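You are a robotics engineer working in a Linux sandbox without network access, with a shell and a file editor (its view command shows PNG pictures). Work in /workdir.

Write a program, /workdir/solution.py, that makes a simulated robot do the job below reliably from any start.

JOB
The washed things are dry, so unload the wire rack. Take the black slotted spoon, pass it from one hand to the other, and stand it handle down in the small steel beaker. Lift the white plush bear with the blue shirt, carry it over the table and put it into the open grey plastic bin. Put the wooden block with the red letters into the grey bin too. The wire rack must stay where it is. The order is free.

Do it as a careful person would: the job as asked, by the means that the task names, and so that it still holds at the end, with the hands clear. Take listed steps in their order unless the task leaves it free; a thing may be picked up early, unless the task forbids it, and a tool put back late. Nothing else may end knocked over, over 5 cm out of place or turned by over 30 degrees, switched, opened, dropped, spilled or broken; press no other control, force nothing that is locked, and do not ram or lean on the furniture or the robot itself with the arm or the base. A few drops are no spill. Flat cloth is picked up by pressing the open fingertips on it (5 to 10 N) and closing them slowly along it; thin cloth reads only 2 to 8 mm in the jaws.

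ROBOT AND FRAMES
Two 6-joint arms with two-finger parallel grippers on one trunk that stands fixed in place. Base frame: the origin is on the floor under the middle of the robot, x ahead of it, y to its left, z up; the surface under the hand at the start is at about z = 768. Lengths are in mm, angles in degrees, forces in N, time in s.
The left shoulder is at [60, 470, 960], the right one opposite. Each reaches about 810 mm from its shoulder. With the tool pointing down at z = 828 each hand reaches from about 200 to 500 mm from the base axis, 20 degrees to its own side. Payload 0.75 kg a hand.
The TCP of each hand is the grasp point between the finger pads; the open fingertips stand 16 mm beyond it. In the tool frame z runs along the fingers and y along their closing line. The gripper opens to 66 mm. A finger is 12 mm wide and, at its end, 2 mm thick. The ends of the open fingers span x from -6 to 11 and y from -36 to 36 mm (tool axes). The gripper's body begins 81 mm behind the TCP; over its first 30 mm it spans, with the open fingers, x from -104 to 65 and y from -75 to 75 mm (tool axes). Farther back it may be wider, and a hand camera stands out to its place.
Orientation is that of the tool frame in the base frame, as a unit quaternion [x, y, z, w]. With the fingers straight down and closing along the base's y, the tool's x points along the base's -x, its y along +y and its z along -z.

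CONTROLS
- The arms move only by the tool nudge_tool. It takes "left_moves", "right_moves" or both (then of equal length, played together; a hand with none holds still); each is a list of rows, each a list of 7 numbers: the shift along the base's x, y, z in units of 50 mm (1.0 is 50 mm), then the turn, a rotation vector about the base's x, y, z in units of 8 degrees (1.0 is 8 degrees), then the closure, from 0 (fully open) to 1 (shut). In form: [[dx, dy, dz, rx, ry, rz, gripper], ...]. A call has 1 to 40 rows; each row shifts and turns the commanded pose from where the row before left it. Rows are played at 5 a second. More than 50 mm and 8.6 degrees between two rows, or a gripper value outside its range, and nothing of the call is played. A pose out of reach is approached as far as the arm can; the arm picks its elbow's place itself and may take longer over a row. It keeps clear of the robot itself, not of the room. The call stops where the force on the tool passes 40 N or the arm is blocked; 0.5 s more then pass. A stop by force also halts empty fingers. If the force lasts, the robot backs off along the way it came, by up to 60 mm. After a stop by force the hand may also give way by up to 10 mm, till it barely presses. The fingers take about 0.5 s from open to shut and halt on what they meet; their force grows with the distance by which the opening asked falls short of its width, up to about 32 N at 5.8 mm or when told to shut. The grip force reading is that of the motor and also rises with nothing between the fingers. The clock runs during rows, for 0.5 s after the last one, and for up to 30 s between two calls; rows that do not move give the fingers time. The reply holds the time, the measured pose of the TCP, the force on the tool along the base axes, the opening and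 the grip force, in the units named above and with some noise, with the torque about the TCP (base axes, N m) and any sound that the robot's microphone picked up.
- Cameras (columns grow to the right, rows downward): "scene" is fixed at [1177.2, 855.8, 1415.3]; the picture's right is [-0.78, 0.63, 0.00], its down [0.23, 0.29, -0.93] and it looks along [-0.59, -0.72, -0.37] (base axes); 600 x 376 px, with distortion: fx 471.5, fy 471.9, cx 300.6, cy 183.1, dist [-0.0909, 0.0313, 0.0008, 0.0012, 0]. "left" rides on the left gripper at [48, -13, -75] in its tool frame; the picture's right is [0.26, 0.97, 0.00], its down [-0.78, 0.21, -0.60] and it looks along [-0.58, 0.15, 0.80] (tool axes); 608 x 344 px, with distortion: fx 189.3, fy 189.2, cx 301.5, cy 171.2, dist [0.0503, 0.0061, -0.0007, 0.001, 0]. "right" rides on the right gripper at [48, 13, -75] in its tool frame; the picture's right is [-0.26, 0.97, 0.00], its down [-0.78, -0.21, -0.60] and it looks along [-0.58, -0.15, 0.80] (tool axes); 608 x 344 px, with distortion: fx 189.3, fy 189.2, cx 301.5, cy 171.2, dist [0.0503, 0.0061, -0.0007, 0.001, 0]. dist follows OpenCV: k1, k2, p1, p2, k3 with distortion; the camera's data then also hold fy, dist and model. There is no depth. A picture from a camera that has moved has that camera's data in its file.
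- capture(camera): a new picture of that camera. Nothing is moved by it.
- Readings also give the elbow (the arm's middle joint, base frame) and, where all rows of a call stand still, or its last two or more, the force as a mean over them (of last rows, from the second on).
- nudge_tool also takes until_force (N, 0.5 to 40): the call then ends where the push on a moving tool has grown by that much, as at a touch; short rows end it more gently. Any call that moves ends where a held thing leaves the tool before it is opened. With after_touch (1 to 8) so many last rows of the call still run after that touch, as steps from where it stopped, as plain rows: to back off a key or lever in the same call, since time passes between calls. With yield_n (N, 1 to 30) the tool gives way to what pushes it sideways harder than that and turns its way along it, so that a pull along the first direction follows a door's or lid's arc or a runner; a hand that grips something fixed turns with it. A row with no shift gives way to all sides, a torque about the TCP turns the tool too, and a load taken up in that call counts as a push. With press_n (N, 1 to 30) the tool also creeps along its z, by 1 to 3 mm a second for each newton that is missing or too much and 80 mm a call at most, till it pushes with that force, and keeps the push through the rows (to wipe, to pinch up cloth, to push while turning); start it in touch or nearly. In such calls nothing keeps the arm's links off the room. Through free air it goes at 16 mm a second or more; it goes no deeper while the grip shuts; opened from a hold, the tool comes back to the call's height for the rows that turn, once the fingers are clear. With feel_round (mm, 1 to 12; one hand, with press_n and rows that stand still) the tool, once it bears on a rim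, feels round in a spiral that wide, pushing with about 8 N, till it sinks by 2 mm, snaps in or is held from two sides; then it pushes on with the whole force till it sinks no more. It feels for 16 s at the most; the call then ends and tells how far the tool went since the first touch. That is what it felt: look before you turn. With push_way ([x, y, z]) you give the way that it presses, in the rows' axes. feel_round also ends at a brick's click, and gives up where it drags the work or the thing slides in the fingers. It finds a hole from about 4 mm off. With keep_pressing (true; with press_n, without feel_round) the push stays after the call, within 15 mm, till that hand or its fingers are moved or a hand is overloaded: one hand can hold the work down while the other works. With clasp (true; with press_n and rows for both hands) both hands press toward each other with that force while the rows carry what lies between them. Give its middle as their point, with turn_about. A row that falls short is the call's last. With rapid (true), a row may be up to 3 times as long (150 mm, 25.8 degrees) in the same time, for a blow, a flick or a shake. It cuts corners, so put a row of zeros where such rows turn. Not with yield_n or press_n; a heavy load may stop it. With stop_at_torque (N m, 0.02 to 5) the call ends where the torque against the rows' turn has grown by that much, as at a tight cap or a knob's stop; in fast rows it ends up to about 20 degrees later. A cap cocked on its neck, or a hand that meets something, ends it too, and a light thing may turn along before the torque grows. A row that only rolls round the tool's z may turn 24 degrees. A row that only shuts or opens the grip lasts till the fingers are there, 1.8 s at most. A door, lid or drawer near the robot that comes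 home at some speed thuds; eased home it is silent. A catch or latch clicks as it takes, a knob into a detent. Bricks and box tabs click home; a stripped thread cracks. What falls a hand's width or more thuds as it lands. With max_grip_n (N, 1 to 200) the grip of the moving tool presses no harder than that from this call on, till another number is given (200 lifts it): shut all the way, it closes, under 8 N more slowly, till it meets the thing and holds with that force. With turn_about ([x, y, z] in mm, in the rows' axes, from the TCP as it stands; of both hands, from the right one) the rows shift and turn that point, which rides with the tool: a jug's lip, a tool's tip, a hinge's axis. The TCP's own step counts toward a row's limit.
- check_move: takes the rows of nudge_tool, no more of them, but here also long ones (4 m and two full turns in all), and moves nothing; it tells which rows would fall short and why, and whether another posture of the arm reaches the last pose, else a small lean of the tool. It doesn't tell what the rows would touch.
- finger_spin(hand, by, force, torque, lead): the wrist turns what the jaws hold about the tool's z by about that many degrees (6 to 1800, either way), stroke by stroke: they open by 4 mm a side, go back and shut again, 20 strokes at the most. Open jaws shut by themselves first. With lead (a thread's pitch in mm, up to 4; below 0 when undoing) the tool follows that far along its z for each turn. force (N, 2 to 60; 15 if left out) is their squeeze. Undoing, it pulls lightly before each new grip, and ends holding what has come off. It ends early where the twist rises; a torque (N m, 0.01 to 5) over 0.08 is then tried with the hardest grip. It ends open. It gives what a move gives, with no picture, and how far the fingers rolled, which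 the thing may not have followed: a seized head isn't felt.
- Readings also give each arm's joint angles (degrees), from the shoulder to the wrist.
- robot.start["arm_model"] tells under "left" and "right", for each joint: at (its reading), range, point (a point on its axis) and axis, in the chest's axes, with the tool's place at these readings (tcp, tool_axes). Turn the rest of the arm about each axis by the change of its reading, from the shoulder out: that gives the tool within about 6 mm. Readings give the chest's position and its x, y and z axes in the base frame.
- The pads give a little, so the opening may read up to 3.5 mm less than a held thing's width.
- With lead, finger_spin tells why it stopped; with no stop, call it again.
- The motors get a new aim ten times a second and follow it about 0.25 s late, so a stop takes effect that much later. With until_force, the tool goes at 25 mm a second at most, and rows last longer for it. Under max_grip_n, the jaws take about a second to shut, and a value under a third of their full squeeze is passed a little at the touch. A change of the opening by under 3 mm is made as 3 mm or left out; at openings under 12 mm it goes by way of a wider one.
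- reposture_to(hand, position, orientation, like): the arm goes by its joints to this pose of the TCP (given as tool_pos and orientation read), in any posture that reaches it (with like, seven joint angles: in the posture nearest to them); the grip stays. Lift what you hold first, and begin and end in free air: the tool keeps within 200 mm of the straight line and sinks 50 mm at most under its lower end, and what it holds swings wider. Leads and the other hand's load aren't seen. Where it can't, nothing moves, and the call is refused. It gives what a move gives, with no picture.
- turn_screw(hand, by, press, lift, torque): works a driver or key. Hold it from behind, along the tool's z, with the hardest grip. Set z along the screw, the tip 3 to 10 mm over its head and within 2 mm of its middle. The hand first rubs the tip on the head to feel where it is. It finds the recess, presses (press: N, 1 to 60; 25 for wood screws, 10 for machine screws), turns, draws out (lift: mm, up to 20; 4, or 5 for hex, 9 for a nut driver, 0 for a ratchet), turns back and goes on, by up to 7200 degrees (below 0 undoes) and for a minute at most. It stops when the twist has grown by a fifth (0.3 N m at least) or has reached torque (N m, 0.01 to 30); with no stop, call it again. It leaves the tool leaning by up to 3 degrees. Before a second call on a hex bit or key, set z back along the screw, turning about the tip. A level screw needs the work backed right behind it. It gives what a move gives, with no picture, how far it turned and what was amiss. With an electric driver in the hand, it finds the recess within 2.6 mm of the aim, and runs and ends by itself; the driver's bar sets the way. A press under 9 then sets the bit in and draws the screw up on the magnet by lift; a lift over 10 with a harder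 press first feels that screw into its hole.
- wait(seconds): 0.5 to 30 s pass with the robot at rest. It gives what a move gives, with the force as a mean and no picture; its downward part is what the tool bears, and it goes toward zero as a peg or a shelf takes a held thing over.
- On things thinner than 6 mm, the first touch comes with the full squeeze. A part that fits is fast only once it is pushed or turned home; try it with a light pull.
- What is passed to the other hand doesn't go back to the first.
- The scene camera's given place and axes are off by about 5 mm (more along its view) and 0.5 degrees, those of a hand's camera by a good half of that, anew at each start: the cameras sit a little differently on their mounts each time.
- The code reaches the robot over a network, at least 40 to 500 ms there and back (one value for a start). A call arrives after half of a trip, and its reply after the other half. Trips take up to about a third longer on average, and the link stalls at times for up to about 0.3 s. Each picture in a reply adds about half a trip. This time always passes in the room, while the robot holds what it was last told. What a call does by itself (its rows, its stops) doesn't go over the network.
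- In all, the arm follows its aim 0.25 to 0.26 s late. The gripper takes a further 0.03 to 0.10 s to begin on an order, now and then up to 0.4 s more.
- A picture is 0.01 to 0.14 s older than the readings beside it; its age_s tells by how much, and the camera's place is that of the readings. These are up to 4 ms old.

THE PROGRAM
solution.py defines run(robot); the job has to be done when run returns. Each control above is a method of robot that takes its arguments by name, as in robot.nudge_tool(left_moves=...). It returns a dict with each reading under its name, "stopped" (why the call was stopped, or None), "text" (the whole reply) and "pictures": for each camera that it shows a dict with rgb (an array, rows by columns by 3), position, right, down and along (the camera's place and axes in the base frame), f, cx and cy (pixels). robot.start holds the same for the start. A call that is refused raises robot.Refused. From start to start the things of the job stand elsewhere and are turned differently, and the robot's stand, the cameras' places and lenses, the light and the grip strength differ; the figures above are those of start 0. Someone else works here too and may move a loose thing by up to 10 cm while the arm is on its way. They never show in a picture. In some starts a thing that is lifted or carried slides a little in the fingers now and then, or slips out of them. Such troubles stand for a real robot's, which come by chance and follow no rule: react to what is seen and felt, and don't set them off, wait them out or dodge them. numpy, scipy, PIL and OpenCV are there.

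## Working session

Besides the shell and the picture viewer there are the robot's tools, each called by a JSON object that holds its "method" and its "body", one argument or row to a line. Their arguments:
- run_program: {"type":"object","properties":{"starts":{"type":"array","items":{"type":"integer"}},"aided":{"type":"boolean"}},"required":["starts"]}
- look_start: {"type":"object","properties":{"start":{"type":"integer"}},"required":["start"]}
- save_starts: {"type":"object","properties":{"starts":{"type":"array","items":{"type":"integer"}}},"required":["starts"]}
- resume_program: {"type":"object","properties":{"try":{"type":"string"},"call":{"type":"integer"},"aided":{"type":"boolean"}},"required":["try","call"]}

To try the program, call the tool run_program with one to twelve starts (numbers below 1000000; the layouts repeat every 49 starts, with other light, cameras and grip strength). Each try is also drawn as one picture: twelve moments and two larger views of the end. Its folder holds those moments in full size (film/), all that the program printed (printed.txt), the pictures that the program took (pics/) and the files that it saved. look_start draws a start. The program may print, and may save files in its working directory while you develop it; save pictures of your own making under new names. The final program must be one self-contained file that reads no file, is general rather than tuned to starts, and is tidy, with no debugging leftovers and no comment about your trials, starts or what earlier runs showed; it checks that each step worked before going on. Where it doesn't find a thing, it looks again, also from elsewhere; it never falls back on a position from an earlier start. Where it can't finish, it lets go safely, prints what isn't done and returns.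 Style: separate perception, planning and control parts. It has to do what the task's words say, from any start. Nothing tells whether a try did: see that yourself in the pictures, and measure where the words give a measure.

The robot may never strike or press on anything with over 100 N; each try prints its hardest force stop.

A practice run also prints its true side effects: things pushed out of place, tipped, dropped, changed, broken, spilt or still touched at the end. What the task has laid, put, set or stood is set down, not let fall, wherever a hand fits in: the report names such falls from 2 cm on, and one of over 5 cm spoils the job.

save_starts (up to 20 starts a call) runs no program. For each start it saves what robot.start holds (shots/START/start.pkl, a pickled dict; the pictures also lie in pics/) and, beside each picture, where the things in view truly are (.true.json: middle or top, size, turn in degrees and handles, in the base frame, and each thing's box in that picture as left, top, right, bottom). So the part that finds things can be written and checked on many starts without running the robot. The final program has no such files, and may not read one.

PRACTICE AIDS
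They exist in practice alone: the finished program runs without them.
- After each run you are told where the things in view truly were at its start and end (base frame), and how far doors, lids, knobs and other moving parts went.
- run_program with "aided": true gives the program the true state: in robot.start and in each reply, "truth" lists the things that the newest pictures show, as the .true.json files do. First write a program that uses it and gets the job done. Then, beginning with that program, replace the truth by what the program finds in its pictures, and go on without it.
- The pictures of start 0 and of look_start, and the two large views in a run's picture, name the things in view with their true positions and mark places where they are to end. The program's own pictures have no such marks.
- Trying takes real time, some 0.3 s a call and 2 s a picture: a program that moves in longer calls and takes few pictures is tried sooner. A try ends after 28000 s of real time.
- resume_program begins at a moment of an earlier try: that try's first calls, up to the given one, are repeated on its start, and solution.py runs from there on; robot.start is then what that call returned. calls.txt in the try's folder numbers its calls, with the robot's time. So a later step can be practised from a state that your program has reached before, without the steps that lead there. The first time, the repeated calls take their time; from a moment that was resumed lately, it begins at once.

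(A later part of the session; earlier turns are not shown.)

```bash
cd /workdir && cat src/20_view.py
```

```text
# ---------------------------------------------------------------- perception: pictures

def sample(image, uv):
    """Bilinear lookup at pixel places; zero outside the image."""
    uv = np.asarray(uv, np.float32)
    count = uv.size // 2
    padded = np.full((-(-count // 1024) * 1024 + 1024, 2), -9, np.float32)
    padded[:count] = np.clip(uv.reshape(-1, 2), -9, 9999)
    values = cv2.remap(image, padded.reshape(-1, 1024, 2), None, cv2.INTER_LINEAR)
    return values.reshape(-1, *image.shape[2:])[:count].reshape(uv.shape[:-1] + image.shape[2:])


def blur(image, sigma):
    return cv2.GaussianBlur(np.asarray(image, np.float32), (0, 0), sigma)


def disc(size):
    return cv2.getStructuringElement(cv2.MORPH_ELLIPSE, (size, size))


def ramp(value, zero, one):
    return np.clip((value - zero) / (one - zero), 0, 1)


def ridges(image, sigma):
    """Scaled second derivatives, from which ridge_strength reads bright lines of any direction."""
    smooth = blur(image, sigma)
    parts = [cv2.Sobel(smooth, cv2.CV_32F, *order) for order in ((2, 0), (1, 1), (0, 2))]
    return np.stack(parts, -1) * np.float32(-sigma ** 2 / 4)


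def ridge_strength(ridge, normal):
    nx, ny = normal[..., 0], normal[..., 1]
    return ridge[..., 0] * nx * nx + 2 * ridge[..., 1] * nx * ny + ridge[..., 2] * ny * ny


class View:
    """A picture with its camera's pose, and with the pixels marked that the hands hide."""

    def __init__(self, picture, pose=None):
        self.rgb = np.asarray(picture["rgb"], np.uint8)
        self.focal = np.array([picture["f"], picture.get("fy", picture["f"])], float)
        self.centre = np.array([picture["cx"], picture["cy"]], float)
        self.dist = np.array(picture.get("dist", np.zeros(5)), float)
        axes = np.array([picture[key] for key in ("right", "down", "along")], float).T
        self.pose = pose or Pose(picture["position"], Rotation.from_matrix(axes).as_matrix())
        self.clear = np.ones(self.rgb.shape[:2], np.float32)

    def project(self, points, pose=None):
        """Pixel places of points; those beside or behind the camera land far outside the picture."""
        local = (pose or self.pose).local(points)
        depth = np.maximum(local[..., 2], np.hypot(local[..., 0], local[..., 1]) / 3 + 1e-6)
        x, y = local[..., 0] / depth, local[..., 1] / depth
        k1, k2, p1, p2, k3 = self.dist
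        r2 = x * x + y * y
        radial = 1 + r2 * (k1 + r2 * (k2 + r2 * k3))
        bent = np.stack([x * radial + 2 * p1 * x * y + p2 * (r2 + 2 * x * x),
                         y * radial + p1 * (r2 + 2 * y * y) + 2 * p2 * x * y], -1)
        return bent * self.focal + self.centre

    def ray(self, uv):
        plain = (np.asarray(uv, float) - self.centre) / self.focal
        plain = cv2.undistortPoints(plain.reshape(-1, 1, 2), np.eye(3), self.dist).reshape(-1, 2)
        return unit(np.c_[plain, np.ones(len(plain))] @ self.pose.R.T).reshape(np.shape(uv)[:-1] + (3,))

    def on_level(self, uv, z):
        """Where the pixels' rays reach the height z."""
        ray = self.ray(uv)
        return self.pose.p + ray * (z - self.pose.p[2]) / np.minimum(ray[..., 2:], -1e-3)

    def hide(self, corners, margin):
        """Mark a convex body as hiding what lies behind it."""
        share = np.linspace(0, 1, 9)[:, None, None, None]
        points = (corners[:, None] * share + corners[None] * (1 - share)).reshape(-1, 3)
        points = points[self.pose.local(points)[:, 2] > 5]
        if len(points) > 2:
            hull = cv2.convexHull(np.clip(self.project(points), -3000, 3000).astype(np.int32))
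            cv2.fillConvexPoly(self.clear, hull, 0)
            cv2.polylines(self.clear, [hull], True, 0, 2 * margin + 1)

    def without(self, corners):
        """A copy in which a convex body counts as hidden."""
        view = copy(self)
        view.clear = self.clear.copy()
        view.hide(corners, 2)
        return view

    def sees(self, points):
        return sample(self.clear, self.project(points)) > 0.99

    @cached_property
    def log_rgb(self):
        return np.log(blur(self.rgb, 0.7) + 12)

    @cached_property
    def looks(self):
        """For each pixel, from 0 to 1, how it differs from the wooden table."""
        red, green, blue = np.moveaxis(self.log_rgb, -1, 0)
        tint = blue - red
        wood = red[(tint < -0.65) & (self.clear > 0)]
        light = red - (np.median(wood) if len(wood) > 500 else np.log(180, dtype=np.float32))
        grey = ramp(tint, -0.7, -0.25) * ramp(tint, 0.6, 0.3)
        dark = np.maximum(grey * ramp(light, -0.2, -0.65), ramp(tint, 0.6, 0.3) * ramp(light, -0.65, -1.1))
        streak = np.maximum(dark, ramp(cv2.morphologyEx(red, cv2.MORPH_BLACKHAT, disc(21)), 0.2, 0.55))
        return {"grey": ramp(tint, -0.7, -0.2), "blue": ramp(tint, 0.2, 0.8), "red": ramp(red - green, 0.25, 0.8),
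                "pale": ramp(green - blur(green, 6), -0.15, 0.2) * ramp(tint, -0.05, -0.15),
                "white": grey * ramp(light, -0.7, -0.25), "dark": dark, "dark streak": streak,
                "near dark": cv2.dilate(streak, disc(5))}

    @cached_property
    def tabletop(self):
        """The pixels that have the table behind them: those within the hull of all the wood in view."""
        wood = cv2.erode(((self.looks["grey"] < 0.3) * self.clear).astype(np.uint8), disc(9))
        spots = self.on_level(np.r_[[[0, 0]], 2 * np.argwhere(wood[::2, ::2])[:, ::-1]], TABLE)[1:]
        spots = spots[(spots[:, 0] > TABLE_FRONT - 40) & (np.hypot(spots[:, 0], spots[:, 1]) < 1300)]
        mask = np.zeros_like(self.clear)
        if len(spots) > 2:
            hull = spots[cv2.convexHull(spots[:, :2].astype(np.float32), returnPoints=False).ravel()]
            outline = np.linspace(hull, np.roll(hull, -1, 0), 12, axis=1).reshape(-1, 3)
            cv2.fillPoly(mask, [self.project(outline).round().astype(np.int32)], 1)
        return cv2.dilate(mask, disc(9))

    @cached_property
    def wiry(self):
        """How much greyer than its surroundings a thin thing is."""
        grey = self.log_rgb[..., 2] - self.log_rgb[..., 0]
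        return np.minimum(cv2.morphologyEx(grey, cv2.MORPH_TOPHAT, disc(13)), 0.5)


# ---------------------------------------------------------------- perception: the rack as a landmark

class RackFit:
    """A camera's pose, found by laying the rack's wires over its picture."""

    def __init__(self, view, rack, pivot, spread, search):
        self.view, self.pivot, self.prior = view, pivot, np.diag(np.asarray(spread, float) ** -2)
        self.points, self.tangents = rack.apply(RACK_POINTS), RACK_TANGENTS @ rack.R.T
        self.ridges = {sigma: ridges(view.wiry, sigma) for sigma in (1.5, 2.5)}
        guesses = [np.zeros(6)] + (self.rough_turns() if search else [])
        self.score, self.seen, twist, information = max(map(self.refine, guesses), key=lambda fit: fit[0])
        self.pose = view.pose.twisted(twist, pivot)
        lever = np.eye(6)
        lever[3:, :3] = np.radians(np.cross(np.eye(3), self.pose.p - pivot)).T
        self.covariance = lever @ np.linalg.inv(information) @ lever.T
        self.good = self.score > max(75, (0.42 if search else 0.45) * self.seen)

    def place(self, twist, points):
        return self.view.project(points, self.view.pose.twisted(twist, self.pivot))

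    def wires(self, twist):
        """Which points are in view, their pixels, and the normals of the wires there."""
        uv = self.place(twist, self.points)
        along = unit(self.place(twist, self.points + self.tangents) - uv)
        seen = np.flatnonzero(sample(self.view.clear, uv) > 0.99)
        return seen, uv[seen], along[seen, ::-1] * [-1, 1]

    def rough_turns(self):
        seen, uv, normal = (part[::2] for part in self.wires(np.zeros(6)))
        slopes = np.stack([self.place(step, self.points[seen]) - uv for step in np.eye(6)[:3]])
        turns = grid(*[np.arange(-11, 11.1)] * 3)
        ridge = sample(ridges(self.view.wiry, 3.0) * self.view.clear[..., None], uv + np.tensordot(turns, slopes, 1))
        score = np.clip(ridge_strength(ridge, normal), 0, 0.05).sum(1)
        return [np.r_[best, 0, 0, 0] for best in peaks(turns, score, apart=2.5, count=4)]

    def refine(self, twist):
        for span, sigma in ((8, 2.5), (6, 2.5), (5, 1.5), (4, 1.5), (3, 1.5), (2.5, 1.5), (2.5, 1.5)):
            seen, uv, normal = self.wires(twist)
            offsets = np.arange(-span, span + 0.01, 0.25)
            strength = ridge_strength(sample(self.ridges[sigma], uv[:, None] + offsets[:, None] * normal[:, None]),
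                                      normal[:, None])
            best = (strength * np.exp(-0.5 * (offsets / span) ** 2)).argmax(1)
            peak = strength[np.arange(len(seen)), best]
            weight = np.minimum(peak / 0.06, 1) * (peak > 0.015) * (abs(offsets[best]) < span)
            target, points = uv + offsets[best, None] * normal, self.points[seen]
            for _ in range(2):
                miss, *moved = (((self.place(twist + step, points) - target) * normal).sum(1)
                                for step in np.r_[np.zeros((1, 6)), 0.1 * np.eye(6)])
                slope = (np.array(moved) - miss) / 0.1
                trust = weight / (1 + (4 * miss / span) ** 2)
                information = (slope * trust) @ slope.T + self.prior
                twist = twist - np.linalg.solve(information, slope @ (trust * miss) + self.prior @ twist)
        return (weight * np.exp(-miss ** 2 / 2)).sum(), len(seen), twist, information


def peaks(places, scores, apart, count):
    """The best-scoring places that differ by more than apart in some coordinate."""
    found = []
    for index in np.argsort(-scores)[:2000]:
        if all((abs(places[index] - other) > apart).any() for other in found):
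            found.append(places[index])
            if len(found) == count:
                break
    return found


def rack_candidates(view):
    """Likely poses of the rack, from a search over the table in front of the robot."""
    cell, low, size, border = 3.0, np.array([-100.0, -750.0]), (370, 500), 75
    places = low + cell * np.moveaxis(np.indices(size), 0, -1)
    levels = {}
    for height in (5, 108):
        uv = view.project(np.dstack([places, np.full(size, TABLE + height)]))
        levels[height] = ridges(sample(view.wiry * view.clear, uv).T, 1.8).transpose(1, 0, 2)
    level = abs(RACK_TANGENTS[:, 2]) < 0.1
    poses, scores = [], []
    for yaw in np.arange(-90, 90, 3.0):
        R, total, strengths = turn(yaw * UP), 0, {}
        for point, tangent in zip(RACK_POINTS[level][::2], RACK_TANGENTS[level][::2]):
            kind = (5 if point[2] < 50 else 108, abs(tangent[0]) > 0.5)
            if kind not in strengths:
                strengths[kind] = np.clip(ridge_strength(levels[kind[0]], R[:, int(kind[1])]), 0, 0.05)
            i, j = border + np.round((R @ point)[:2] / cell).astype(int)
            total = total + strengths[kind][i:i + size[0] - 2 * border, j:j + size[1] - 2 * border]
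        i, j = np.unravel_index(total.argmax(), total.shape)
        poses.append([*places[i + border, j + border], yaw])
        scores.append(total.max())
    best = peaks(np.array(poses), np.array(scores), apart=np.array([15, 15, 8]), count=3)
    return [Pose([x, y, TABLE], turn(yaw * UP)) for x, y, yaw in best]


def find_rack(view, least):
    """The rack's pose and the pose that the view then has; None if less than this share of its wires show."""
    fits = [(RackFit(view, rack, view.pose.p, [0.4, 0.4, 3, 30, 30, 4], search=False), rack)
            for rack in rack_candidates(view)]
    fit, rack = max(fits, key=lambda pair: pair[0].score)
    if fit.score < max(60, least * fit.seen):
        return None
    # A camera's place and bearing are known better than where its rays meet the table.
    back = view.pose.minus(fit.pose) * [0, 0, 1, 1, 1, 0]
    return rack.twisted(back, fit.pose.p), fit.pose.twisted(back)


def fingertip_corners(view, outline):
    """The two corners of a dark fingertip that is expected near this outline, or None."""
    expected = view.project(outline)
    inside, edges = expected.mean(0), []
    for a, b, count in zip(expected[:-1], expected[1:], (20, 6, 20)):
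        normal = unit(b - a)[::-1] * [-1, 1]
        share = (np.arange(count)[:, None] + 1.5) / (count + 2)
        edges.append((a + share * (b - a), normal * np.sign(normal @ (a - inside))))
    red = blur(view.rgb[..., 0], 0.6)
    capped, shifts = np.minimum(red, 130), grid(*[np.arange(-16, 17)] * 2)[:, None]
    contrast = sum((sample(capped, uv + shifts + 2 * n) - sample(capped, uv + shifts - 2 * n)).sum(1) for uv, n in edges)
    lines = []
    for uv, normal in edges:
        across = uv[:, None] + shifts[contrast.argmax()] + np.arange(-4, 4.01, 0.1)[:, None] * normal
        rise = sample(red, across + 0.7 * normal) - sample(red, across - 0.7 * normal)
        sharp = rise.max(1) > 15
        if sharp.mean() < 0.7:
            return None
        found = across[np.arange(len(uv)), rise.argmax(1)][sharp].astype(np.float32)
        dx, dy, x, y = cv2.fitLine(found, cv2.DIST_HUBER, 0.3, 0.01, 0.01).ravel()
        lines.append(np.cross([x, y, 1], [dx, dy, 0]))
    corners = np.cross(lines[:2], lines[1:])
    corners = corners[:, :2] / (corners[:, 2:] + 1e-12)
    return corners if norm(np.diff(corners - expected[1:3], axis=0)) < 3 else None


class Calibration:
    """A Kalman filter for how the hands and their cameras truly lie, given the readings."""

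    BASE = [0.3, 0.3, 1.5, 12, 12, 3]
    JOINTS, SAG, FOOT, MOUNT = [1.5, 1.5, 1.5, 3, 3, 3], [0.7], [0.4] * 3 + [2.5] * 3, [0.35] * 3 + [3] * 3
    PLAY = np.diag([0.25] * 3 + [1.0] * 3) ** 2
    DRIFT = np.diag([0, 0, 0.05, 0.4, 0.4, 0] + 2 * ([0.05] * 7 + [0] * 12)) ** 2

    def __init__(self, arms):
        self.arms = arms
        spread = np.array(self.BASE + 2 * (self.JOINTS + self.SAG + self.FOOT + self.MOUNT))
        self.covariance = np.diag(spread ** 2)
        self.adopt(np.zeros(len(spread)))

    def adopt(self, state):
        self.state, self.adopted = state, {side: self.parts(side, state) for side in SIDES}

    def parts(self, side, state=None):
        """The transform of the arm's foot, its joint offsets, its sag, and its camera's mount."""
        if state is None:
            return self.adopted[side]
        joints, sag, foot, mount = np.split(state[6:].reshape(2, -1)[SIDES.index(side)], [6, 7, 13])
        foot = Pose().twisted(foot, self.arms[side].shoulder).twisted(state[:6], np.array([400, 0, TABLE]))
        return foot, joints, sag[0], camera_mount(side).twisted(mount)

    def offsets(self, side, pose, joints, sag):
        return joints + sag * (norm(flat(pose.p - self.arms[side].shoulder)) / 250 - 2) * np.eye(6)[1]

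    def true(self, side, read, state=None):
        arm, (foot, joints, sag, _) = self.arms[side], self.parts(side, state)
        return foot @ arm.forward(arm.inverse(read) + self.offsets(side, read, joints, sag))

    def joints(self, side, true):
        """The joint angles that are read where the hand truly has this pose."""
        foot, joints, sag, _ = self.parts(side)
        pose = foot.inv() @ true
        return self.arms[side].inverse(pose) - self.offsets(side, pose, joints, sag)

    def reading(self, side, true):
        return self.arms[side].forward(self.joints(side, true))

    def mount(self, side, state=None):
        return self.parts(side, state)[3]

    def camera(self, side, read, state=None):
        return self.true(side, read, state) @ self.mount(side, state)

    def slope(self, function, state):
        here = function(state)
        return here, np.array([function(state + 0.05 * step) - here for step in np.eye(len(state))]).T / 0.05

    def doubt(self, side, read):
        """How many degrees the camera's axes may still be off."""
        expected = self.camera(side, read)
        _, slope = self.slope(lambda state: self.camera(side, read, state).minus(expected)[:3], self.state)
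        return float(np.sqrt(np.trace(slope @ self.covariance @ slope.T)))

    def update(self, miss, noise):
        """Take in a measurement, given as a function of the state that should be zero; False if it is absurd."""
        state = self.state
        for _ in range(2):
            here, slope = self.slope(miss, state)
            surprise, spread = slope @ (state - self.state) - here, slope @ self.covariance @ slope.T + noise
            gain = self.covariance @ slope.T @ np.linalg.inv(spread)
            state = self.state + gain @ surprise
        if surprise @ np.linalg.solve(spread, surprise) > 60:
            return False
        self.covariance = self.covariance - gain @ slope @ self.covariance
        self.adopt(state)
        return True

    def learn_mount(self, side, view, width):
        """Learn the camera's mount from where the fingertips show."""
        for sign in (-1, 1):
            outline = fingertip_outline(sign, width)
            corners = fingertip_corners(view, view.pose.apply(self.mount(side).local(outline)))
            if corners is not None:
                self.update(lambda state: (view.project(outline[1:3], self.mount(side, state)) - corners).ravel(),
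                            0.8 ** 2 * np.eye(4))

    def learn_pose(self, side, read, fit):
        """Learn from a camera's pose as it was fitted to the rack; False if the two don't agree."""
        self.covariance = self.covariance + self.DRIFT
        return self.update(lambda state: self.camera(side, read, state).minus(fit.pose), fit.covariance + self.PLAY)
```

```bash
cd /workdir && cat src/25_things.py
```

```text
# ---------------------------------------------------------------- perception: the things

def circle(count):
    return np.array([heading(yaw) for yaw in np.arange(count) * 360 / count])


def edge(look, points, outward, slack, depth=np.inf, weight=1.0):
    """Probes across an outline: just inside it the picture should have the look, just outside not."""
    return look, points - outward * np.minimum(slack, depth), points + outward * slack, weight


def ball_edge(look, middle, radii, eye, slack, count):
    toward = unit((eye - middle) / radii)
    across = unit(np.cross(toward, [1.0, 0.01, 0.0]))
    ring = circle(count)
    outline = (ring[:, :1] * across + ring[:, 1:2] * np.cross(toward, across)) * radii
    return edge(look, middle + outline, unit(outline), slack, depth=20)


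def ball_skin(middle, radii):
    directions = grid(*[np.linspace(-1, 1, 7)] * 3)
    return middle + unit(directions[abs(directions).max(1) == 1]) * radii


class Thing:
    """What is known of a thing beforehand, in its own frame.

    look: how the picture looks at its origin      rest: the origin's height over the table
    period: the yaw after which it looks the same  cell: the steps of a search, in mm and degrees
    wobble: the roll, pitch and rise it may have   clearly: the contrast that its outline must have
    pieces: its convex parts, as surface points    distance: from how far it is best looked at
    widths: what the gripper may read holding it
    probes(eye, slack): pairs of places on both sides of its outline, as it is seen from there
    grips(): for each way to take it a cost, the point, the yaw of the closing line, and the largest roll
    berths(): the spots and yaws at which it may lie in the bin
    """

    wobble, core, plain, leans, opening = (0, 0, 0), 1.0, True, (-12, 0, 15, 30, 45, 60), OPENING

    def mask(self, view):
        """The pixels that tell something about it."""
        return view.clear * view.tabletop if self.plain else view.clear

    @cached_property
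    def skin(self):
        return np.concatenate(self.pieces)

    def apart(self, pose, other):
        """How far it lies apart in two poses."""
        return norm(pose.p - other.p)

    def seated(self, pose):
        """Its pose in the tool frame after the fingers have closed on it."""
        return pose


class Beaker(Thing):
    """The origin is the middle of its mouth."""
    name, look, rest, period, cell, clearly, distance = "beaker", "dark", 100.0, 0, (7, 0), 0.6, 250
    floor, leans = 3.0, (15, 30, 45, 60)
    pieces = [np.concatenate([26 * circle(18) - UP * depth for depth in range(0, 101, 10)])]

    def probes(self, eye, slack):
        ring = circle(20)
        return [edge("dark", 24 * ring, ring, slack + 1), ("dark", 8 * ring[::2], (27 + slack) * ring[::2], 1.0)]


class Bin(Thing):
    """The origin is the middle of its rim; x runs along it."""
    name, look, rest, period, cell, clearly, distance = "bin", "grey", 75.0, 180, (16, 9), 0.42, 370
    floor, half = 4.0, np.array([130, 95, 0])
    rim, along = map(np.array, zip(*bent_wire(half * [(1, 1, 0), (-1, 1, 0), (-1, -1, 0), (1, -1, 0)], [16] * 4, 9)))
    outward = np.cross(along, UP)
    wall = -12 * outward - rest * UP
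    pieces = [(rim - 3 * outward + np.linspace(0, 1, 8)[:, None, None] * wall).reshape(-1, 3)]

    def probes(self, eye, slack):
        rim, outward, wall = self.rim[::2], self.outward[::2], self.wall[::2]
        faces_eye = ((eye - rim) * np.cross(wall, self.along[::2])).sum(-1, keepdims=True) > 0
        sight = unit(eye - rim)
        outward = unit(outward - (outward * sight).sum(-1, keepdims=True) * sight)
        return [edge("grey", rim + wall * faces_eye, outward, slack)]

    def holds(self, pose, point):
        return (abs(pose.local(point)) < self.half - 10)[:2].all()

    def apart(self, pose, other):
        return min(np.linalg.norm(pose.apply(self.rim) - other.apply(way * self.rim), axis=1).max() for way in (1, -1))


class Block(Thing):
    """A cube; each face has a red frame, a pale band and a red sign."""
    name, look, rest, period, cell, clearly, distance = "block", "red", 17.0, 90, (2, 15), 0.42, 220
    wobble, widths, plain, opening = (8, 8, 5), (28, 39), False, 55
    pieces = [17 * grid(*[np.linspace(-1, 1, 4)] * 3)]
    faces = [turn(rotvec) for rotvec in ([0, 0, 0], [90, 0, 0], [-90, 0, 0], [0, 90, 0], [0, -90, 0])]
    square = np.array([turn(yaw * UP) @ [1, share, 0] for yaw in range(0, 360, 90) for share in (-0.75, 0, 0.75)])

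    def probes(self, eye, slack):
        probes = []
        for R in self.faces:
            frame, band = ((half * self.square + 17 * UP) @ R.T for half in (14.5, 10.8))
            weight = 5.5 * np.maximum(unit(eye - 17 * R[:, 2]) @ R[:, 2] - 0.2, 0)
            probes += [("red", frame, band, weight), ("pale", band, frame, weight)]
        return probes

    def grips(self):
        return [(abs(skew) / 15, 2 * UP, yaw + skew, 18) for yaw in (0, 90) for skew in (-7, 0, 7)]

    def berths(self):
        return list(product(grid([-85, 85], [-36, -18, 0, 18, 36], [0]), range(0, 360, 90)))

    def seated(self, pose):
        return centred(pose, np.eye(3)[abs(pose.R[1]).argmax()], np.zeros(3))


class Bear(Thing):
    """The origin is in its neck; x runs from the head to the feet."""
    name, look, rest, period, cell, clearly, distance = "bear", "grey", 34.0, 360, (9, 18), 0.55, 260
    wobble, widths, core, plain = (0, 6, 5), (2, 55), 0.88, False
    head, head_size = np.array([-33.0, 0, 2]), np.array([35.0, 38, 34])
    shirt, shirt_size = np.array([26.0, 0, 0]), np.array([28.0, 37, 26])
    ears = [ball_skin([-60, y, 0], [14] * 3)[::4] for y in (-34, 34)]
    pieces = [np.concatenate([ball_skin(head, head_size + 2)] + ears), ball_skin([30, 0, 0], [30, 54, 30]),
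              ball_skin([68, 0, 2], [24, 32, 22])]

    def probes(self, eye, slack):
        return [ball_edge("white", self.head, self.head_size, eye, slack + 2, 20),
                ball_edge("blue", self.shirt, self.shirt_size, eye, slack + 7, 20)]

    def grips(self):
        return [(abs(skew) / 20, np.array([2.0, 0, -3]), 90 + skew, 12) for skew in (-15, 0, 15)]

    def berths(self):
        return [(turn(yaw * UP) @ [x, y, 0], yaw) for yaw in (0, 180) for x in (-28, 8) for y in (-10, 10)]


class Spoon(Thing):
    """The origin is on the handle, near the head; x runs toward the head, z stands on its face."""
    name, look, rest, period, cell, clearly, distance = "spoon", "dark", 11.0, 360, (4, 4), 0.6, 270
    wobble, widths = (12, 12, 7), (0.3, 45)
    end = np.array([-100.0, 0, 0])
    handle, section = grid(np.arange(-92, 20, 10), [0], [0]), np.array([1, 1, 0.58])
    girth = np.interp(handle[:, :1], [-92, -75, 18], [4.6, 5.3, 3.6])
    side = np.array([[23, 5.5, -1], [33, 11.5, -2], [43, 16, -3], [54, 19, -4], [66, 20.5, -5], [79, 20, -6],
                     [91, 17, -7], [102, 10.5, -7]])
    head = np.r_[side, [[107, 0, -7]], side[::-1] * [1, -1, 1]]
    outward = unit(np.cross(UP, np.gradient(head, axis=0)))
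    pieces = [grid(np.arange(-100, 25, 8), [-5, 5], [-4, 4]), np.r_[head, head[2:-2] * [0.9, 0.4, 1] + [7, 0, 9]]]
    bowl = Pose([77, 0, 4], turn([0, 9, 0]))  # where the head is taken, flat between the pads

    def probes(self, eye, slack):
        across = unit(np.cross(eye - self.handle, [1.0, 0, 0]))
        girth = self.girth * np.linalg.norm(across * self.section, axis=-1, keepdims=True)
        sides = [edge("dark streak", self.handle + way * girth, way, slack, girth) for way in (across, -across)]
        onward = unit(np.cross(eye - self.end, across[:, :1]))
        middle = self.end + [4, 0, 0]
        reach = 4 * np.linalg.norm(onward * self.section, axis=-1, keepdims=True)
        tip = middle + onward * reach + across[:, :1] * [[-1], [0], [1]]
        facing = ramp(abs(unit(eye - self.bowl.p)[..., 2]), 0.15, 0.5)
        return sides + [edge("dark streak", tip, onward, 1.5 * slack, weight=2.0),
                        edge("dark", self.head, self.outward, slack, depth=5, weight=facing)]

    def grips(self):
        return [(abs(x + 58) / 30, np.array([x, 0.0, -6]), 90, 9) for x in (-73, -58, -43, -28)]

    def neck_grips(self):
        """Grips that leave the handle free for the beaker."""
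        return [(0, np.array([16.0, 0, -5]), 90, 9)]

    def by_head(self, held):
        return abs(held.R[1, 2]) > abs(held.R[1, 1])

    def seated(self, pose):
        if self.by_head(pose):
            return centred(pose, self.bowl.R[:, 2], self.bowl.p)
        return centred(pose, [0, 1, 0], np.zeros(3))


class StandingSpoon(Spoon):
    """Only its head shows over the beaker, turned any way."""
    spine = grid(np.arange(25, 100, 6), [0], [0])

    def probes(self, eye, slack):
        across = unit(np.cross(eye - self.spine, [1.0, 0, 0]))
        return [("near dark", self.spine + way, self.spine + 34 * way, 1.0) for way in (across, -across)]


BEAKER, BIN, BLOCK, BEAR, SPOON = Beaker(), Bin(), Block(), Bear(), Spoon()


def centred(pose, axis, point):
    """A pose in the tool frame, moved so that an axis of it is the closing line and a point is between the pads."""
    axis = pose.R @ axis
    pose = pose.twisted(np.r_[np.degrees(np.cross(axis * np.sign(axis[1]), [0, 1, 0])), 0, 0, 0], PAD)
    return pose.shifted([0, -pose.apply(point)[1], 0])


class Search:
    """Lays a thing's outline over pictures. A guess is a roll, pitch, yaw and shift that act between base and offset."""

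    def __init__(self, thing, sights, offset=Pose()):
        self.thing, self.sights, self.offset = thing, sights, offset

    def frames(self, guesses):
        R = Rotation.from_euler("xyz", guesses[:, :3], degrees=True).as_matrix()
        return guesses[:, None, 3:] + (R @ self.offset.p)[:, None], R @ self.offset.R

    def contrast(self, guesses, slack):
        """For each view and guess, the contrast along the outline and the share of the outline that shows."""
        p, R = self.frames(guesses)
        results = []
        for view, base in self.sights:
            camera, mask = base.inv() @ view.pose, self.thing.mask(view)
            eye = (camera.p - p) @ R
            reach = np.maximum(slack, 1.2 * np.linalg.norm(eye, axis=-1, keepdims=True) / view.focal[0])
            sums = count = 0
            for look, inside, outside, weight in self.thing.probes(eye, reach):
                inside, outside = (view.project(points @ R.transpose(0, 2, 1) + p, camera) for points in (inside, outside))
                seen = sample(mask, inside) * sample(mask, outside)
                step = sample(view.looks[look], inside) - sample(view.looks[look], outside)
                sums, count = sums + (weight * np.array([seen * step, seen])).sum(-1), count + seen.shape[-1]
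            results.append(sums / count)
        return np.stack(results, 1)

    def best(self, seeds, steps, spread):
        """Climb from the best seeds; spread tells how far each part of a guess is likely to lie from zero."""
        def score(guesses, slack):
            chunks = np.array_split(guesses, len(guesses) // 4000 + 1)
            return np.concatenate([self.contrast(chunk, slack)[0].sum(0) for chunk in chunks]) - 0.01 * (
                (guesses / np.maximum(spread, 1e-6)) ** 2).sum(1)

        rng, coarse = np.random.default_rng(0), 0.8 * max(steps[3:])
        guesses = np.array(peaks(seeds, score(seeds, coarse), apart=2.5 * np.maximum(steps, 1), count=10))
        for scale in np.repeat(0.75 ** np.arange(8), 2):
            noise = rng.normal(size=(len(guesses), 20, 6)) * steps * scale
            trials = guesses[:, None] + np.concatenate([noise, -noise], 1)
            scores = score(trials.reshape(-1, 6), coarse * scale).reshape(len(guesses), -1)
            guesses = np.take_along_axis(trials, np.argsort(-scores)[:, :5, None], 1).mean(1)
        best = guesses[[score(guesses, 1.5).argmax()]]
        ((p,),), (R,) = self.frames(best)
        totals, shares = self.contrast(best, 1.5)[..., 0]
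        view, base = self.sights[totals.argmax()]
        return Sighting(self.thing, Pose(p, R), totals, shares, view.sees((base @ Pose(p, R)).apply(self.thing.skin)).mean())


class Sighting:
    """A thing's likeliest pose, judged in the view that shows it best; second is the next view's contrast."""

    def __init__(self, thing, pose, totals, shares, in_view):
        self.pose, self.shown, self.in_view = pose, shares[totals.argmax()], in_view
        self.contrast = totals.max() / max(self.shown, 0.3)
        self.second = np.sort(np.r_[0, totals / np.maximum(shares, 0.5)])[-2]
        self.fits = self.contrast > 0.72 * thing.clearly
        self.sure = self.contrast * min(self.shown / 0.6, 1) > thing.clearly and in_view > 0.8


def find(thing, views, near, radius):
    """The best match for a thing that lies on the table within the radius of a place."""
    base, (step, yaw_step) = Pose(at_height(near, TABLE + thing.rest)), thing.cell
    places = grid(*[np.arange(-radius, radius + 1, step)] * 2, [0])
    places = places[(np.linalg.norm(places, axis=1) <= radius) & (base.apply(places)[:, 0] > TABLE_FRONT)]
    likely, yaws = 0, np.arange(0, thing.period, yaw_step) if thing.period else [0]
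    for view in views:
        look = view.looks[thing.look] * thing.mask(view)
        likely = likely + sample(cv2.dilate(look, disc(3)) + blur(look, 7), view.project(base.apply(places)))
    places = places[np.argsort(-likely)[:min(max((likely > 0.6).sum(), 6000 // len(yaws)), 1000)]]
    seeds = np.concatenate([np.c_[np.tile([0, 0, yaw], (len(places), 1)), places] for yaw in yaws])
    roll, pitch, height = thing.wobble
    found = Search(thing, [(view, base) for view in views]).best(
        seeds, np.array([roll / 2, pitch / 2, yaw_step / 1.5, step / 1.2, step / 1.2, height / 2]),
        np.array([roll, pitch, np.inf, np.inf, np.inf, height]))
    found.pose = base @ found.pose
    return found


def follow(thing, sights, pose, spread, pivot=(0, 0, 0)):
    """The best match near a pose, which is in the frame that comes with each view. Spread and pivot are in its axes."""
    centre, spread = pose @ Pose(pivot), np.array(spread, float)
    seeds = np.r_[np.zeros((1, 6)), np.random.default_rng(0).normal(size=(4000, 6)) * spread]
    found = Search(thing, [(view, base @ centre) for view, base in sights], Pose(pivot).inv()).best(
        seeds, np.minimum(spread / 2, [8, 3, 3, 4, 4, 4]), spread)
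    found.pose = centre @ found.pose
    return found


def find_standing(views, beaker):
    """The best match for the spoon as it leans in the beaker, handle down."""
    views, base = [view.without(beaker.apply(BEAKER.skin[::5])) for view in views], Pose(beaker.p - 50 * UP)
    seeds = grid([0], np.arange(-84, -58, 2), np.arange(0, 360, 4), [0], [0], [0])
    found = Search(StandingSpoon(), [(view, base) for view in views], Pose([53, 0, 0])).best(
        seeds, np.array([0, 2, 4, 3, 3, 2]), np.array([0, np.inf, np.inf, 5, 5, 3]))
    found.pose = base @ found.pose
    return found
```

```bash
cd /workdir && cat src/30_plan.py src/40_control.py
```

```text
# ---------------------------------------------------------------- planning

CRUISE = TABLE + 145  # what is above this passes over the rack, the bin and the empty beaker
TABLE_MIDDLE, TABLE_REACH = np.array([620, 0, TABLE]), [350, 900]  # this much surely is table
JOINT_LIMITS = np.array([[-120, 120], [13, 150], [31, 155], [-165, 165], [15, 121], [-168, 168]])
JOINT_MARGINS = np.array([20, 8, 22, 60, 20, 25])


class Bulk:
    """The room that a gripper takes up, with what it holds, as convex pieces in the tool frame."""

    def __init__(self, width, thing=None, held=None):
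        pieces = gripper_parts(width) + ([held.apply(piece) for piece in thing.pieces] if thing else [])
        planes = [np.unique(ConvexHull(piece).equations.round(4), axis=0) for piece in pieces]
        self.pieces, self.corners, self.planes = pieces, np.concatenate(pieces), np.concatenate(planes)
        self.firsts = np.cumsum([0] + [len(some) for some in planes[:-1]])
        self.box = self.corners.min(0) - 40, self.corners.max(0) + 40

    @cached_property
    def skin(self):
        middles = [(piece[:, None] + piece[None]).reshape(-1, 3) / 2 for piece in self.pieces if len(piece) <= 16]
        return np.unique(np.concatenate([self.corners] + middles), axis=0)

    def lowest(self, pose):
        return pose.apply(self.corners)[:, 2].min()

    def gap(self, pose, obstacles):
        """The least distance to these points, up to 40; below zero if one is inside."""
        local = pose.local(obstacles)
        local = local[((local > self.box[0]) & (local < self.box[1])).all(1)]
        outside = local @ self.planes[:, :3].T + self.planes[:, 3]
        return np.maximum.reduceat(outside, self.firsts, axis=1).min(initial=40.0)

    def raised(self, pose, height):
        return pose.shifted(UP * max(height - self.lowest(pose), 0))


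def backed(pose, distance):
    return pose.shifted(-distance * pose.R[:, 2])


def between(first, last, count):
    return [first.toward(last, share) for share in np.linspace(0, 1, count)]


def tilt_of(axis):
    return float(np.degrees(np.arccos(np.clip(axis[2], -1, 1))))


def blocked(eye, points, blockers):
    """For each point, whether the line of sight to it passes close by one of the blockers."""
    along = (blockers - eye) @ unit(points - eye).T
    aside = ((blockers - eye) ** 2).sum(1, keepdims=True) - along ** 2
    return ((aside < 20 ** 2) & (along > 0) & (along < np.linalg.norm(points - eye, axis=1) - 30)).any(0)


class Trouble(Exception):
    """A step didn't go as planned."""


class Planner:
    """Chooses paths of poses that an arm reaches at ease and that keep its gripper off everything."""

    def __init__(self, calibration, side):
        self.calibration, self.side = calibration, side
        self.shoulder = calibration.arms[side].shoulder

    def strain(self, pose):
        """0 well within the joints' limits, 1 for each joint at its limit, infinite beyond."""
        q = self.calibration.joints(self.side, pose)
        room = np.minimum(q - JOINT_LIMITS[:, 0], JOINT_LIMITS[:, 1] - q) / JOINT_MARGINS
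        return np.inf if room.min() < 0 else float((np.maximum(1 - room, 0) ** 2).sum())

    def choose(self, purpose, options, bulk, obstacles, wanted=15.0):
        """The best path of the options (cost, path), weighing strain and any gap under the wanted one."""
        best, least = None, 12.0
        for cost, path in sorted(options, key=lambda option: option[0]):
            if cost >= least:
                break
            cost += max(map(self.strain, path))
            if cost >= least:
                continue
            poses = [pose for ends in zip(path, path[1:]) for pose in between(*ends, 6)] or path
            crowding = 0
            for pose in sorted(poses, key=lambda pose: pose.p[2]):
                crowding = max(crowding, 6 * max(1 - bulk.gap(pose, obstacles) / wanted, 0) ** 2)
                if cost + crowding >= least:
                    break
            else:
                best, least = path, cost + crowding
        if best is None:
            raise Trouble(f"the {self.side} hand has no room or reach to {purpose}")
        DEBUG(purpose, self, least, best, bulk, obstacles)
        return best

    def route(self, first, last, bulk, height):
        """A way by the joints that stays above a height, but for a steep ramp from a lower end."""
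        arm, (foot, *_) = self.calibration.arms[self.side], self.calibration.parts(self.side)
        q_first, q_last = (arm.inverse(foot.inv() @ pose) for pose in (first, last))
        count = int(max(abs(q_last - q_first).max() / 6.5, norm(last.p - first.p) / 33)) + 1
        poses = [foot @ arm.forward(q) for q in np.linspace(q_first, q_last, count + 1)]
        return [bulk.raised(poses[i], min(height, bulk.lowest(first) + 30 * i, bulk.lowest(last) + 30 * (count - i)))
                for i in range(1, count)] + [last]

    def swing(self, first, last):
        """A cost for how far the joints must turn."""
        return abs(self.calibration.joints(self.side, first) - self.calibration.joints(self.side, last)).max() / 300

    def viewpoint(self, now, bulk, height, view, points, distance, leans, obstacles, blockers, tried):
        """A pose, unlike those tried, from which the camera sees the points past the fingers and against the table."""
        mount, sight, options = self.calibration.mount(self.side), turn([0, -12, 0]) @ UP, []
        middle, points = (points.min(0) + points.max(0)) / 2, points[::len(points) // 40 + 1]
        for yaw, lean, share in product(range(-180, 180, 20), leans, (0.85, 1, 1.25, 1.55, 1.9)):
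            R = hand_axes(yaw, lean)
            pose = bulk.raised(Pose(middle - R @ (mount.p + share * distance * sight), R), height)
            camera = pose @ mount
            hidden = 1 - (sample(view.clear, view.project(points, camera)) * ~blocked(camera.p, points, blockers)).mean()
            rays = points - camera.p
            behind = camera.p + rays * (TABLE - camera.p[2]) / np.minimum(rays[:, 2:], -1)
            astray = (abs(behind - TABLE_MIDDLE)[:, :2] > TABLE_REACH).any(1).mean()
            repeated = sum(norm(pose.p - other.p) < 120 and pose.R[:, 0] @ other.R[:, 0] > 0.5 for other in tried)
            cost = 8 * hidden + 3 * astray + 3 * repeated + ((lean - leans[0]) / 50) ** 2 + 1.5 * abs(share - 1)
            options.append((cost + self.swing(now, pose), [pose]))
        return self.choose("look", options, bulk, obstacles, wanted=40)[0]

    def grasp(self, thing, place, grips, obstacles):
        """The pose above a thing and the pose at it, where the closing fingers pass over whatever lies below it."""
        bulk, options = Bulk(thing.opening), []
        close_by = obstacles[np.linalg.norm(obstacles - place.p, axis=1) < 130]
        for (cost, point, across, most), flip, lean in product(grips, (-90, 90), range(-56, 57, 8)):
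            for roll in np.linspace(-most, most, 7):
                R = hand_axes(yaw_of(place.R[:, 0]) + across + flip, lean, roll)
                pose = bulk.raised(Pose(place.apply(point) - R @ PAD, R), TABLE + 2)
                swept = pose.local(close_by) - PAD
                shallower = 19 - swept[(abs(swept) < [10, thing.opening / 2, 19]).all(1), 2].min(initial=19)
                pose = backed(pose, shallower)
                above = backed(pose, (CRUISE - 15 - bulk.lowest(pose)) / max(-R[2, 2], 0.6))
                unseen = max((place.p - pose.p) @ R[:, 0], 0) / 20
                awkward = (lean / 40) ** 2 + (roll / most) ** 2 + (shallower / 9) ** 2
                options.append((cost + unseen + awkward, [above, pose]))
        return self.choose(f"take the {thing.name}", options, bulk, obstacles)

    def lift(self, now, bulk, obstacles):
        """A way up to the cruising height."""
        options, inward = [], unit(flat(self.shoulder - now.p))
        for side_step, drift in product([np.zeros(3), *(12 * circle(8))], (0, 0.3, 0.6, 0.9)):
            clear = now.shifted(side_step + 25 * UP)
            top = clear.shifted((UP + drift * inward) * max(CRUISE - bulk.lowest(clear), 0))
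            options.append((drift + norm(side_step) / 50, [clear, top]))
        try:
            return self.choose("rise", options, bulk, obstacles, wanted=22)
        except Trouble:
            return [backed(now, 40), bulk.raised(backed(now, 100), CRUISE)]

    def drop_off(self, now, bulk, thing, held, berths, leans, obstacles):
        """The pose above one of the berths (a point to rest on and a yaw) and the pose that sets a held thing on it."""
        options = []
        for (spot, yaw), lean, roll in product(berths, leans, (-12, 0, 12)):
            R = hand_axes(0, lean, roll) @ held.R
            place = Pose(at_height(spot, TABLE - 50), turn((yaw - yaw_of(R[:, 0])) * UP) @ R)
            pose = bulk.raised(place @ held.inv(), spot[2])
            cost = (tilt_of(abs(R[:, 2])) / 30) ** 2 + (lean / 60) ** 2 + self.swing(now, pose)
            for drift in (0, 0.35):
                way = UP + drift * unit(flat(self.shoulder - pose.p))
                options.append((cost + drift, [pose.shifted(way * (CRUISE - spot[2])), pose]))
        return self.choose(f"set the {thing.name} down", options, bulk, obstacles, wanted=18)

    def receive(self, spoon, flip):
        """Poses that look at a spoon held out, stand before its head, and take the head flat between the pads."""
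        # The handle comes to lie a little toward the camera's side, where it shows past the fingertips.
        R = turn([180 * flip, 0, 0]) @ np.array([[0, 0, -1], [-1, 0, 0], [0, 1, 0]]) @ turn([0, -10, 0])
        grip = spoon @ SPOON.bowl @ Pose(-R @ PAD, R)
        look = (grip @ Pose([35, 0, -130])).twisted(np.r_[55 * unit(np.cross(spoon.R[:, 0], UP)), 0, 0, 0], grip.p)
        return [look, backed(grip, 75), grip]

    def handover(self, giver, held, obstacles):
        """Where the giving hand holds the spoon out to this one, and which way up this hand takes it."""
        options, choices, toward = [], {}, np.sign(self.shoulder[1])
        giving, taking = Bulk(10, SPOON, held), Bulk(OPENING)
        for x, y, yaw, rise, flip in product((400, 450, 500), (-40, 10, 60), (75, 90, 105, 120), (10, 20, 30, 40), (0, 1)):
            spoon = Pose([x, toward * y, TABLE], turn(toward * yaw * UP) @ turn([0, -rise, 0]))
            spoon = spoon.shifted(UP * (CRUISE - min(giving.lowest(spoon @ held.inv()),
                                                     taking.lowest(self.receive(spoon, flip)[-1]))))
            offer, path = spoon @ held.inv(), self.receive(spoon, flip)
            spin = abs(self.calibration.joints(self.side, path[-1])[5])
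            options.append((giver.strain(offer) + ((rise - 25) / 30) ** 2 + (y / 100) ** 2 + spin / 300, path))
            choices[id(path)] = offer, flip
        return choices[id(self.choose("take the spoon over", options, taking, obstacles, wanted=30))]

    def insertion(self, now, bulk, held, mouth, obstacles):
        """The spoon's poses, from the beaker's mouth, with the handle's end beside it, over it, in it and on its floor."""
        options, inward = [], unit(flat(self.shoulder - mouth))
        depth = BEAKER.rest - BEAKER.floor - 2
        for spin, tilt, bearing in product(range(0, 360, 15), (0, 6, 12, 18, 24), (-40, 0, 40)):
            way, path = turn(bearing * UP) @ inward, []
            for height, lean in ((45, tilt), (22, tilt), (-12, tilt), (-depth, min(tilt, 11))):
                R = turn(lean * np.cross(UP, way)) @ turn(spin * UP) @ turn([0, -90, 0])
                end = mouth + height * UP + way * np.tan(np.radians(lean)) * (height if height > -depth else height / 2)
                path.append(Pose(end - R @ SPOON.end, R) @ held.inv())
            sideways = unit(flat(path[0].R[:, 1]))
            path[0] = path[0].shifted(55 * sideways * np.sign(sideways[0] * (480 - mouth[0])))
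            options.append((((tilt - 3) / 14) ** 2 + abs(bearing) / 200 + self.swing(now, path[0]), path))
        return [(pose @ held).shifted(-mouth) for pose in self.choose("reach the beaker", options, bulk, obstacles)]

    def lookout(self, rack):
        """A pose out of the other hand's way, from which the camera watches the rack and what is behind it."""
        side = np.sign(self.shoulder[1])
        return Pose([400, side * max(side * rack[1] + 360, 280), TABLE + 320], hand_axes(-side * 85, 38))


# ---------------------------------------------------------------- control

FAST, STEADY, SLOW = (38.0, 8.0), (24.0, 7.0), (10.0, 3.0)  # mm and degrees a row


class Hand:
    """One arm and its gripper, moved in true poses. thing is what it holds, held is that thing's pose in the tool frame."""

    def __init__(self, body, side):
        self.body, self.side, self.plan = body, side, Planner(body.calibration, side)
        self.opening, self.thing, self.held = OPENING, None, None
        self.note(body.robot.start)
        self.aim = self.read

    def note(self, reply):
        self.read = Pose(reply[self.side + "_tool_pos"], Rotation.from_quat(reply[self.side + "_orientation"]).as_matrix())
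        self.width = reply[self.side + "_width"]

    @property
    def pose(self):
        return self.body.calibration.true(self.side, self.read)

    @property
    def bulk(self):
        return Bulk(self.width, self.thing, self.held)

    @property
    def links(self):
        """Points on the upper arm, and points on the forearm."""
        return [(np.linspace(*ends, 10)[:, None] + grid(*[[-28, 28]] * 3)).reshape(-1, 3)
                for ends in self.body.arms[self.side].links(self.pose)]

    @property
    def skin(self):
        return np.concatenate([self.pose.apply(self.bulk.skin), *self.links])

    def play(self, aims, pace, rest=1, **options):
        """Send the commanded pose through these aims. True if something stopped it."""
        rows, last = [], self.aim
        for aim in aims:
            twist = aim.minus(last)
            count = max(1, int(np.ceil(max(norm(twist[3:]) / pace[0], norm(twist[:3]) / pace[1]))))
            rows += [np.r_[twist[3:] / 50, twist[:3] / 8] / count] * count
            last = aim
        rows = [[*map(float, row), 1 - self.opening / OPENING] for row in rows + [np.zeros(6)] * rest]
        self.aim, stopped = last, None
        while rows and not stopped:
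            reply = self.body.robot.nudge_tool(**{self.side + "_moves": rows[:40]}, **options)
            self.body.note(reply)
            rows, stopped = rows[40:], reply["stopped"]
        lag = self.aim.minus(self.read)
        if stopped or norm(lag[3:]) > 32 or norm(lag[:3]) > 9:
            self.aim = self.read
        self.check_hold()
        return bool(stopped)

    def check_hold(self):
        if self.thing and self.width < self.thing.widths[0]:
            thing, self.thing = self.thing, None
            self.body.places[thing] = Pose(at_height(self.pose.apply(self.held.p), TABLE + thing.rest))
            raise Trouble(f"the {thing.name} has slipped out of the {self.side} hand")

    def go(self, *poses, pace=FAST):
        """Move through true poses in free air. The joints' friction can set off a stop, so it goes on after one."""
        for _ in range(3):
            if not self.play([self.body.calibration.reading(self.side, pose) for pose in poses], pace):
                return
            misses = [pose.minus(self.pose) for pose in poses]
            nearest = np.argmin([4 * norm(miss[:3]) + norm(miss[3:]) for miss in misses])
            poses, pace = poses[nearest:], STEADY if pace is FAST else SLOW
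        raise Trouble(f"the {self.side} arm is blocked")

    def travel(self, pose):
        self.go(*self.plan.route(self.pose, pose, self.bulk, self.body.cruise), pace=STEADY if self.thing else FAST)

    def creep(self, *poses, pace=SLOW, **options):
        """Short moves that keep up the lead which the command has over the joints. True if a touch ended them."""
        lead = self.aim.minus(self.read)
        return self.play([self.body.calibration.reading(self.side, pose).twisted(lead) for pose in poses], pace, **options)

    def near(self, pose, within):
        miss = pose.minus(self.pose)
        return norm(miss[3:]) < within and norm(miss[:3]) < within / 2

    def settle(self, pose, within=3.0, tries=3):
        for _ in range(tries):
            if not self.near(pose, within):
                self.creep(pose)

    def ease(self, pose, within=2.0):
        """Feel the way to a pose; it ends early where something holds the hand back. Gives the distance left."""
        stalls, force = 0, 20
        for _ in range(7):
            before = self.pose
            touched = self.creep(pose, until_force=force)
            force = min(force + 9 * touched, 38)  # the joints' friction can feel like a touch
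            stalls = stalls + 1 + touched if norm(self.pose.p - before.p) < 1 else 0
            if self.near(pose, within) or stalls >= 3:
                break
        return norm(pose.p - self.pose.p)

    def grip(self, opening):
        self.opening = opening
        self.play([], SLOW, rest=3)

    def take(self, thing, place):
        """Close on a thing at this place and check that it is in the fingers."""
        self.grip(0)
        if not thing.widths[0] <= self.width <= thing.widths[1]:
            self.grip(OPENING)
            raise Trouble(f"the {self.side} hand has missed the {thing.name}")
        self.thing, self.held = thing, thing.seated(self.pose.inv() @ place)
        self.body.places.pop(thing, None)

    def release(self, opening=OPENING):
        self.thing = None
        self.grip(opening)


class Body:
    """The robot with both hands and its cameras, and where it last saw the rack and the things that lie about."""

    def __init__(self, robot):
        self.robot, self.rack, self.scene_pose, self.places = robot, None, None, {}
        self.arms = {side: Kinematics(robot.start, side) for side in SIDES}
        self.calibration = Calibration(self.arms)
        self.hands = {side: Hand(self, side) for side in SIDES}

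    def note(self, reply):
        for hand in self.hands.values():
            hand.note(reply)

    def other(self, hand):
        return self.hands[SIDES[1 - SIDES.index(hand.side)]]

    @property
    def cruise(self):
        """The height above which a hand passes over everything on the table."""
        return max([CRUISE] + [place.apply(thing.skin)[:, 2].max() + 30 for thing, place in self.places.items()])

    def obstacles(self, hand=None, but=()):
        """Points on all that stands on the table and, for a hand, on the other arm."""
        points = [place.apply(thing.core * thing.skin) for thing, place in self.places.items() if thing not in but]
        return np.concatenate([self.rack.apply(RACK_POINTS), self.other(hand).skin if hand else NOTHING, *points])

    def view(self, camera, picture, own_only=False):
        """A picture with the pose that its camera is thought to have, and with what the robot hides marked."""
        own = self.hands.get(camera)
        view = View(picture, self.calibration.camera(camera, own.read) if own else self.scene_pose)
        for hand in [own] if own_only else self.hands.values():
            parts = gripper_parts(hand.width)[:2 if hand is own else None]
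            if hand.thing not in (None, SPOON):
                parts += [hand.held.apply(1.1 * piece[::3]) for piece in hand.thing.pieces]
            elif hand.thing and hand is own and SPOON.by_head(hand.held):
                parts.append(hand.held.apply(SPOON.pieces[1]))
            for part in parts:
                view.hide(hand.pose.apply(part), 3 if own else 2)
            if hand is not own:
                for link in hand.links:
                    view.hide(np.r_[link[:8], link[-8:]], 1)
        return view

    def look(self, camera, picture=None):
        """A new view; that of a hand's camera also checks the calibration and the rack's place."""
        picture = picture or self.robot.capture(camera=camera)["pictures"][camera]
        view, hand = self.view(camera, picture), self.hands.get(camera)
        if hand and hand.width > 60:
            self.calibration.learn_mount(camera, view, hand.width)
            view.pose = self.calibration.camera(camera, hand.read)
        if hand and self.rack:
            self.align(hand, view)
        return view

    def align(self, hand, view):
        rough = self.calibration.doubt(hand.side, hand.read) > 1.2
        fit = RackFit(view, self.rack, hand.pose.p, [5] * 3 + [15] * 3 if rough else [1] * 3 + [4] * 3, search=rough)
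        view.fitted = fit.good and self.calibration.learn_pose(hand.side, hand.read, fit)
        if view.fitted:
            view.pose = fit.pose
        elif not rough and fit.seen > 150:
            found = find_rack(view, least=0.5)
            if found and norm(found[0].p - self.rack.p) < 130:
                spin = (yaw_of(found[0].R[:, 0]) - yaw_of(self.rack.R[:, 0]) + 90) % 180 - 90
                DEBUG("rack moved", found[0].minus(self.rack))
                self.rack, view.pose = self.rack.twisted(np.r_[0, 0, spin, found[0].p - self.rack.p]), found[1]
```

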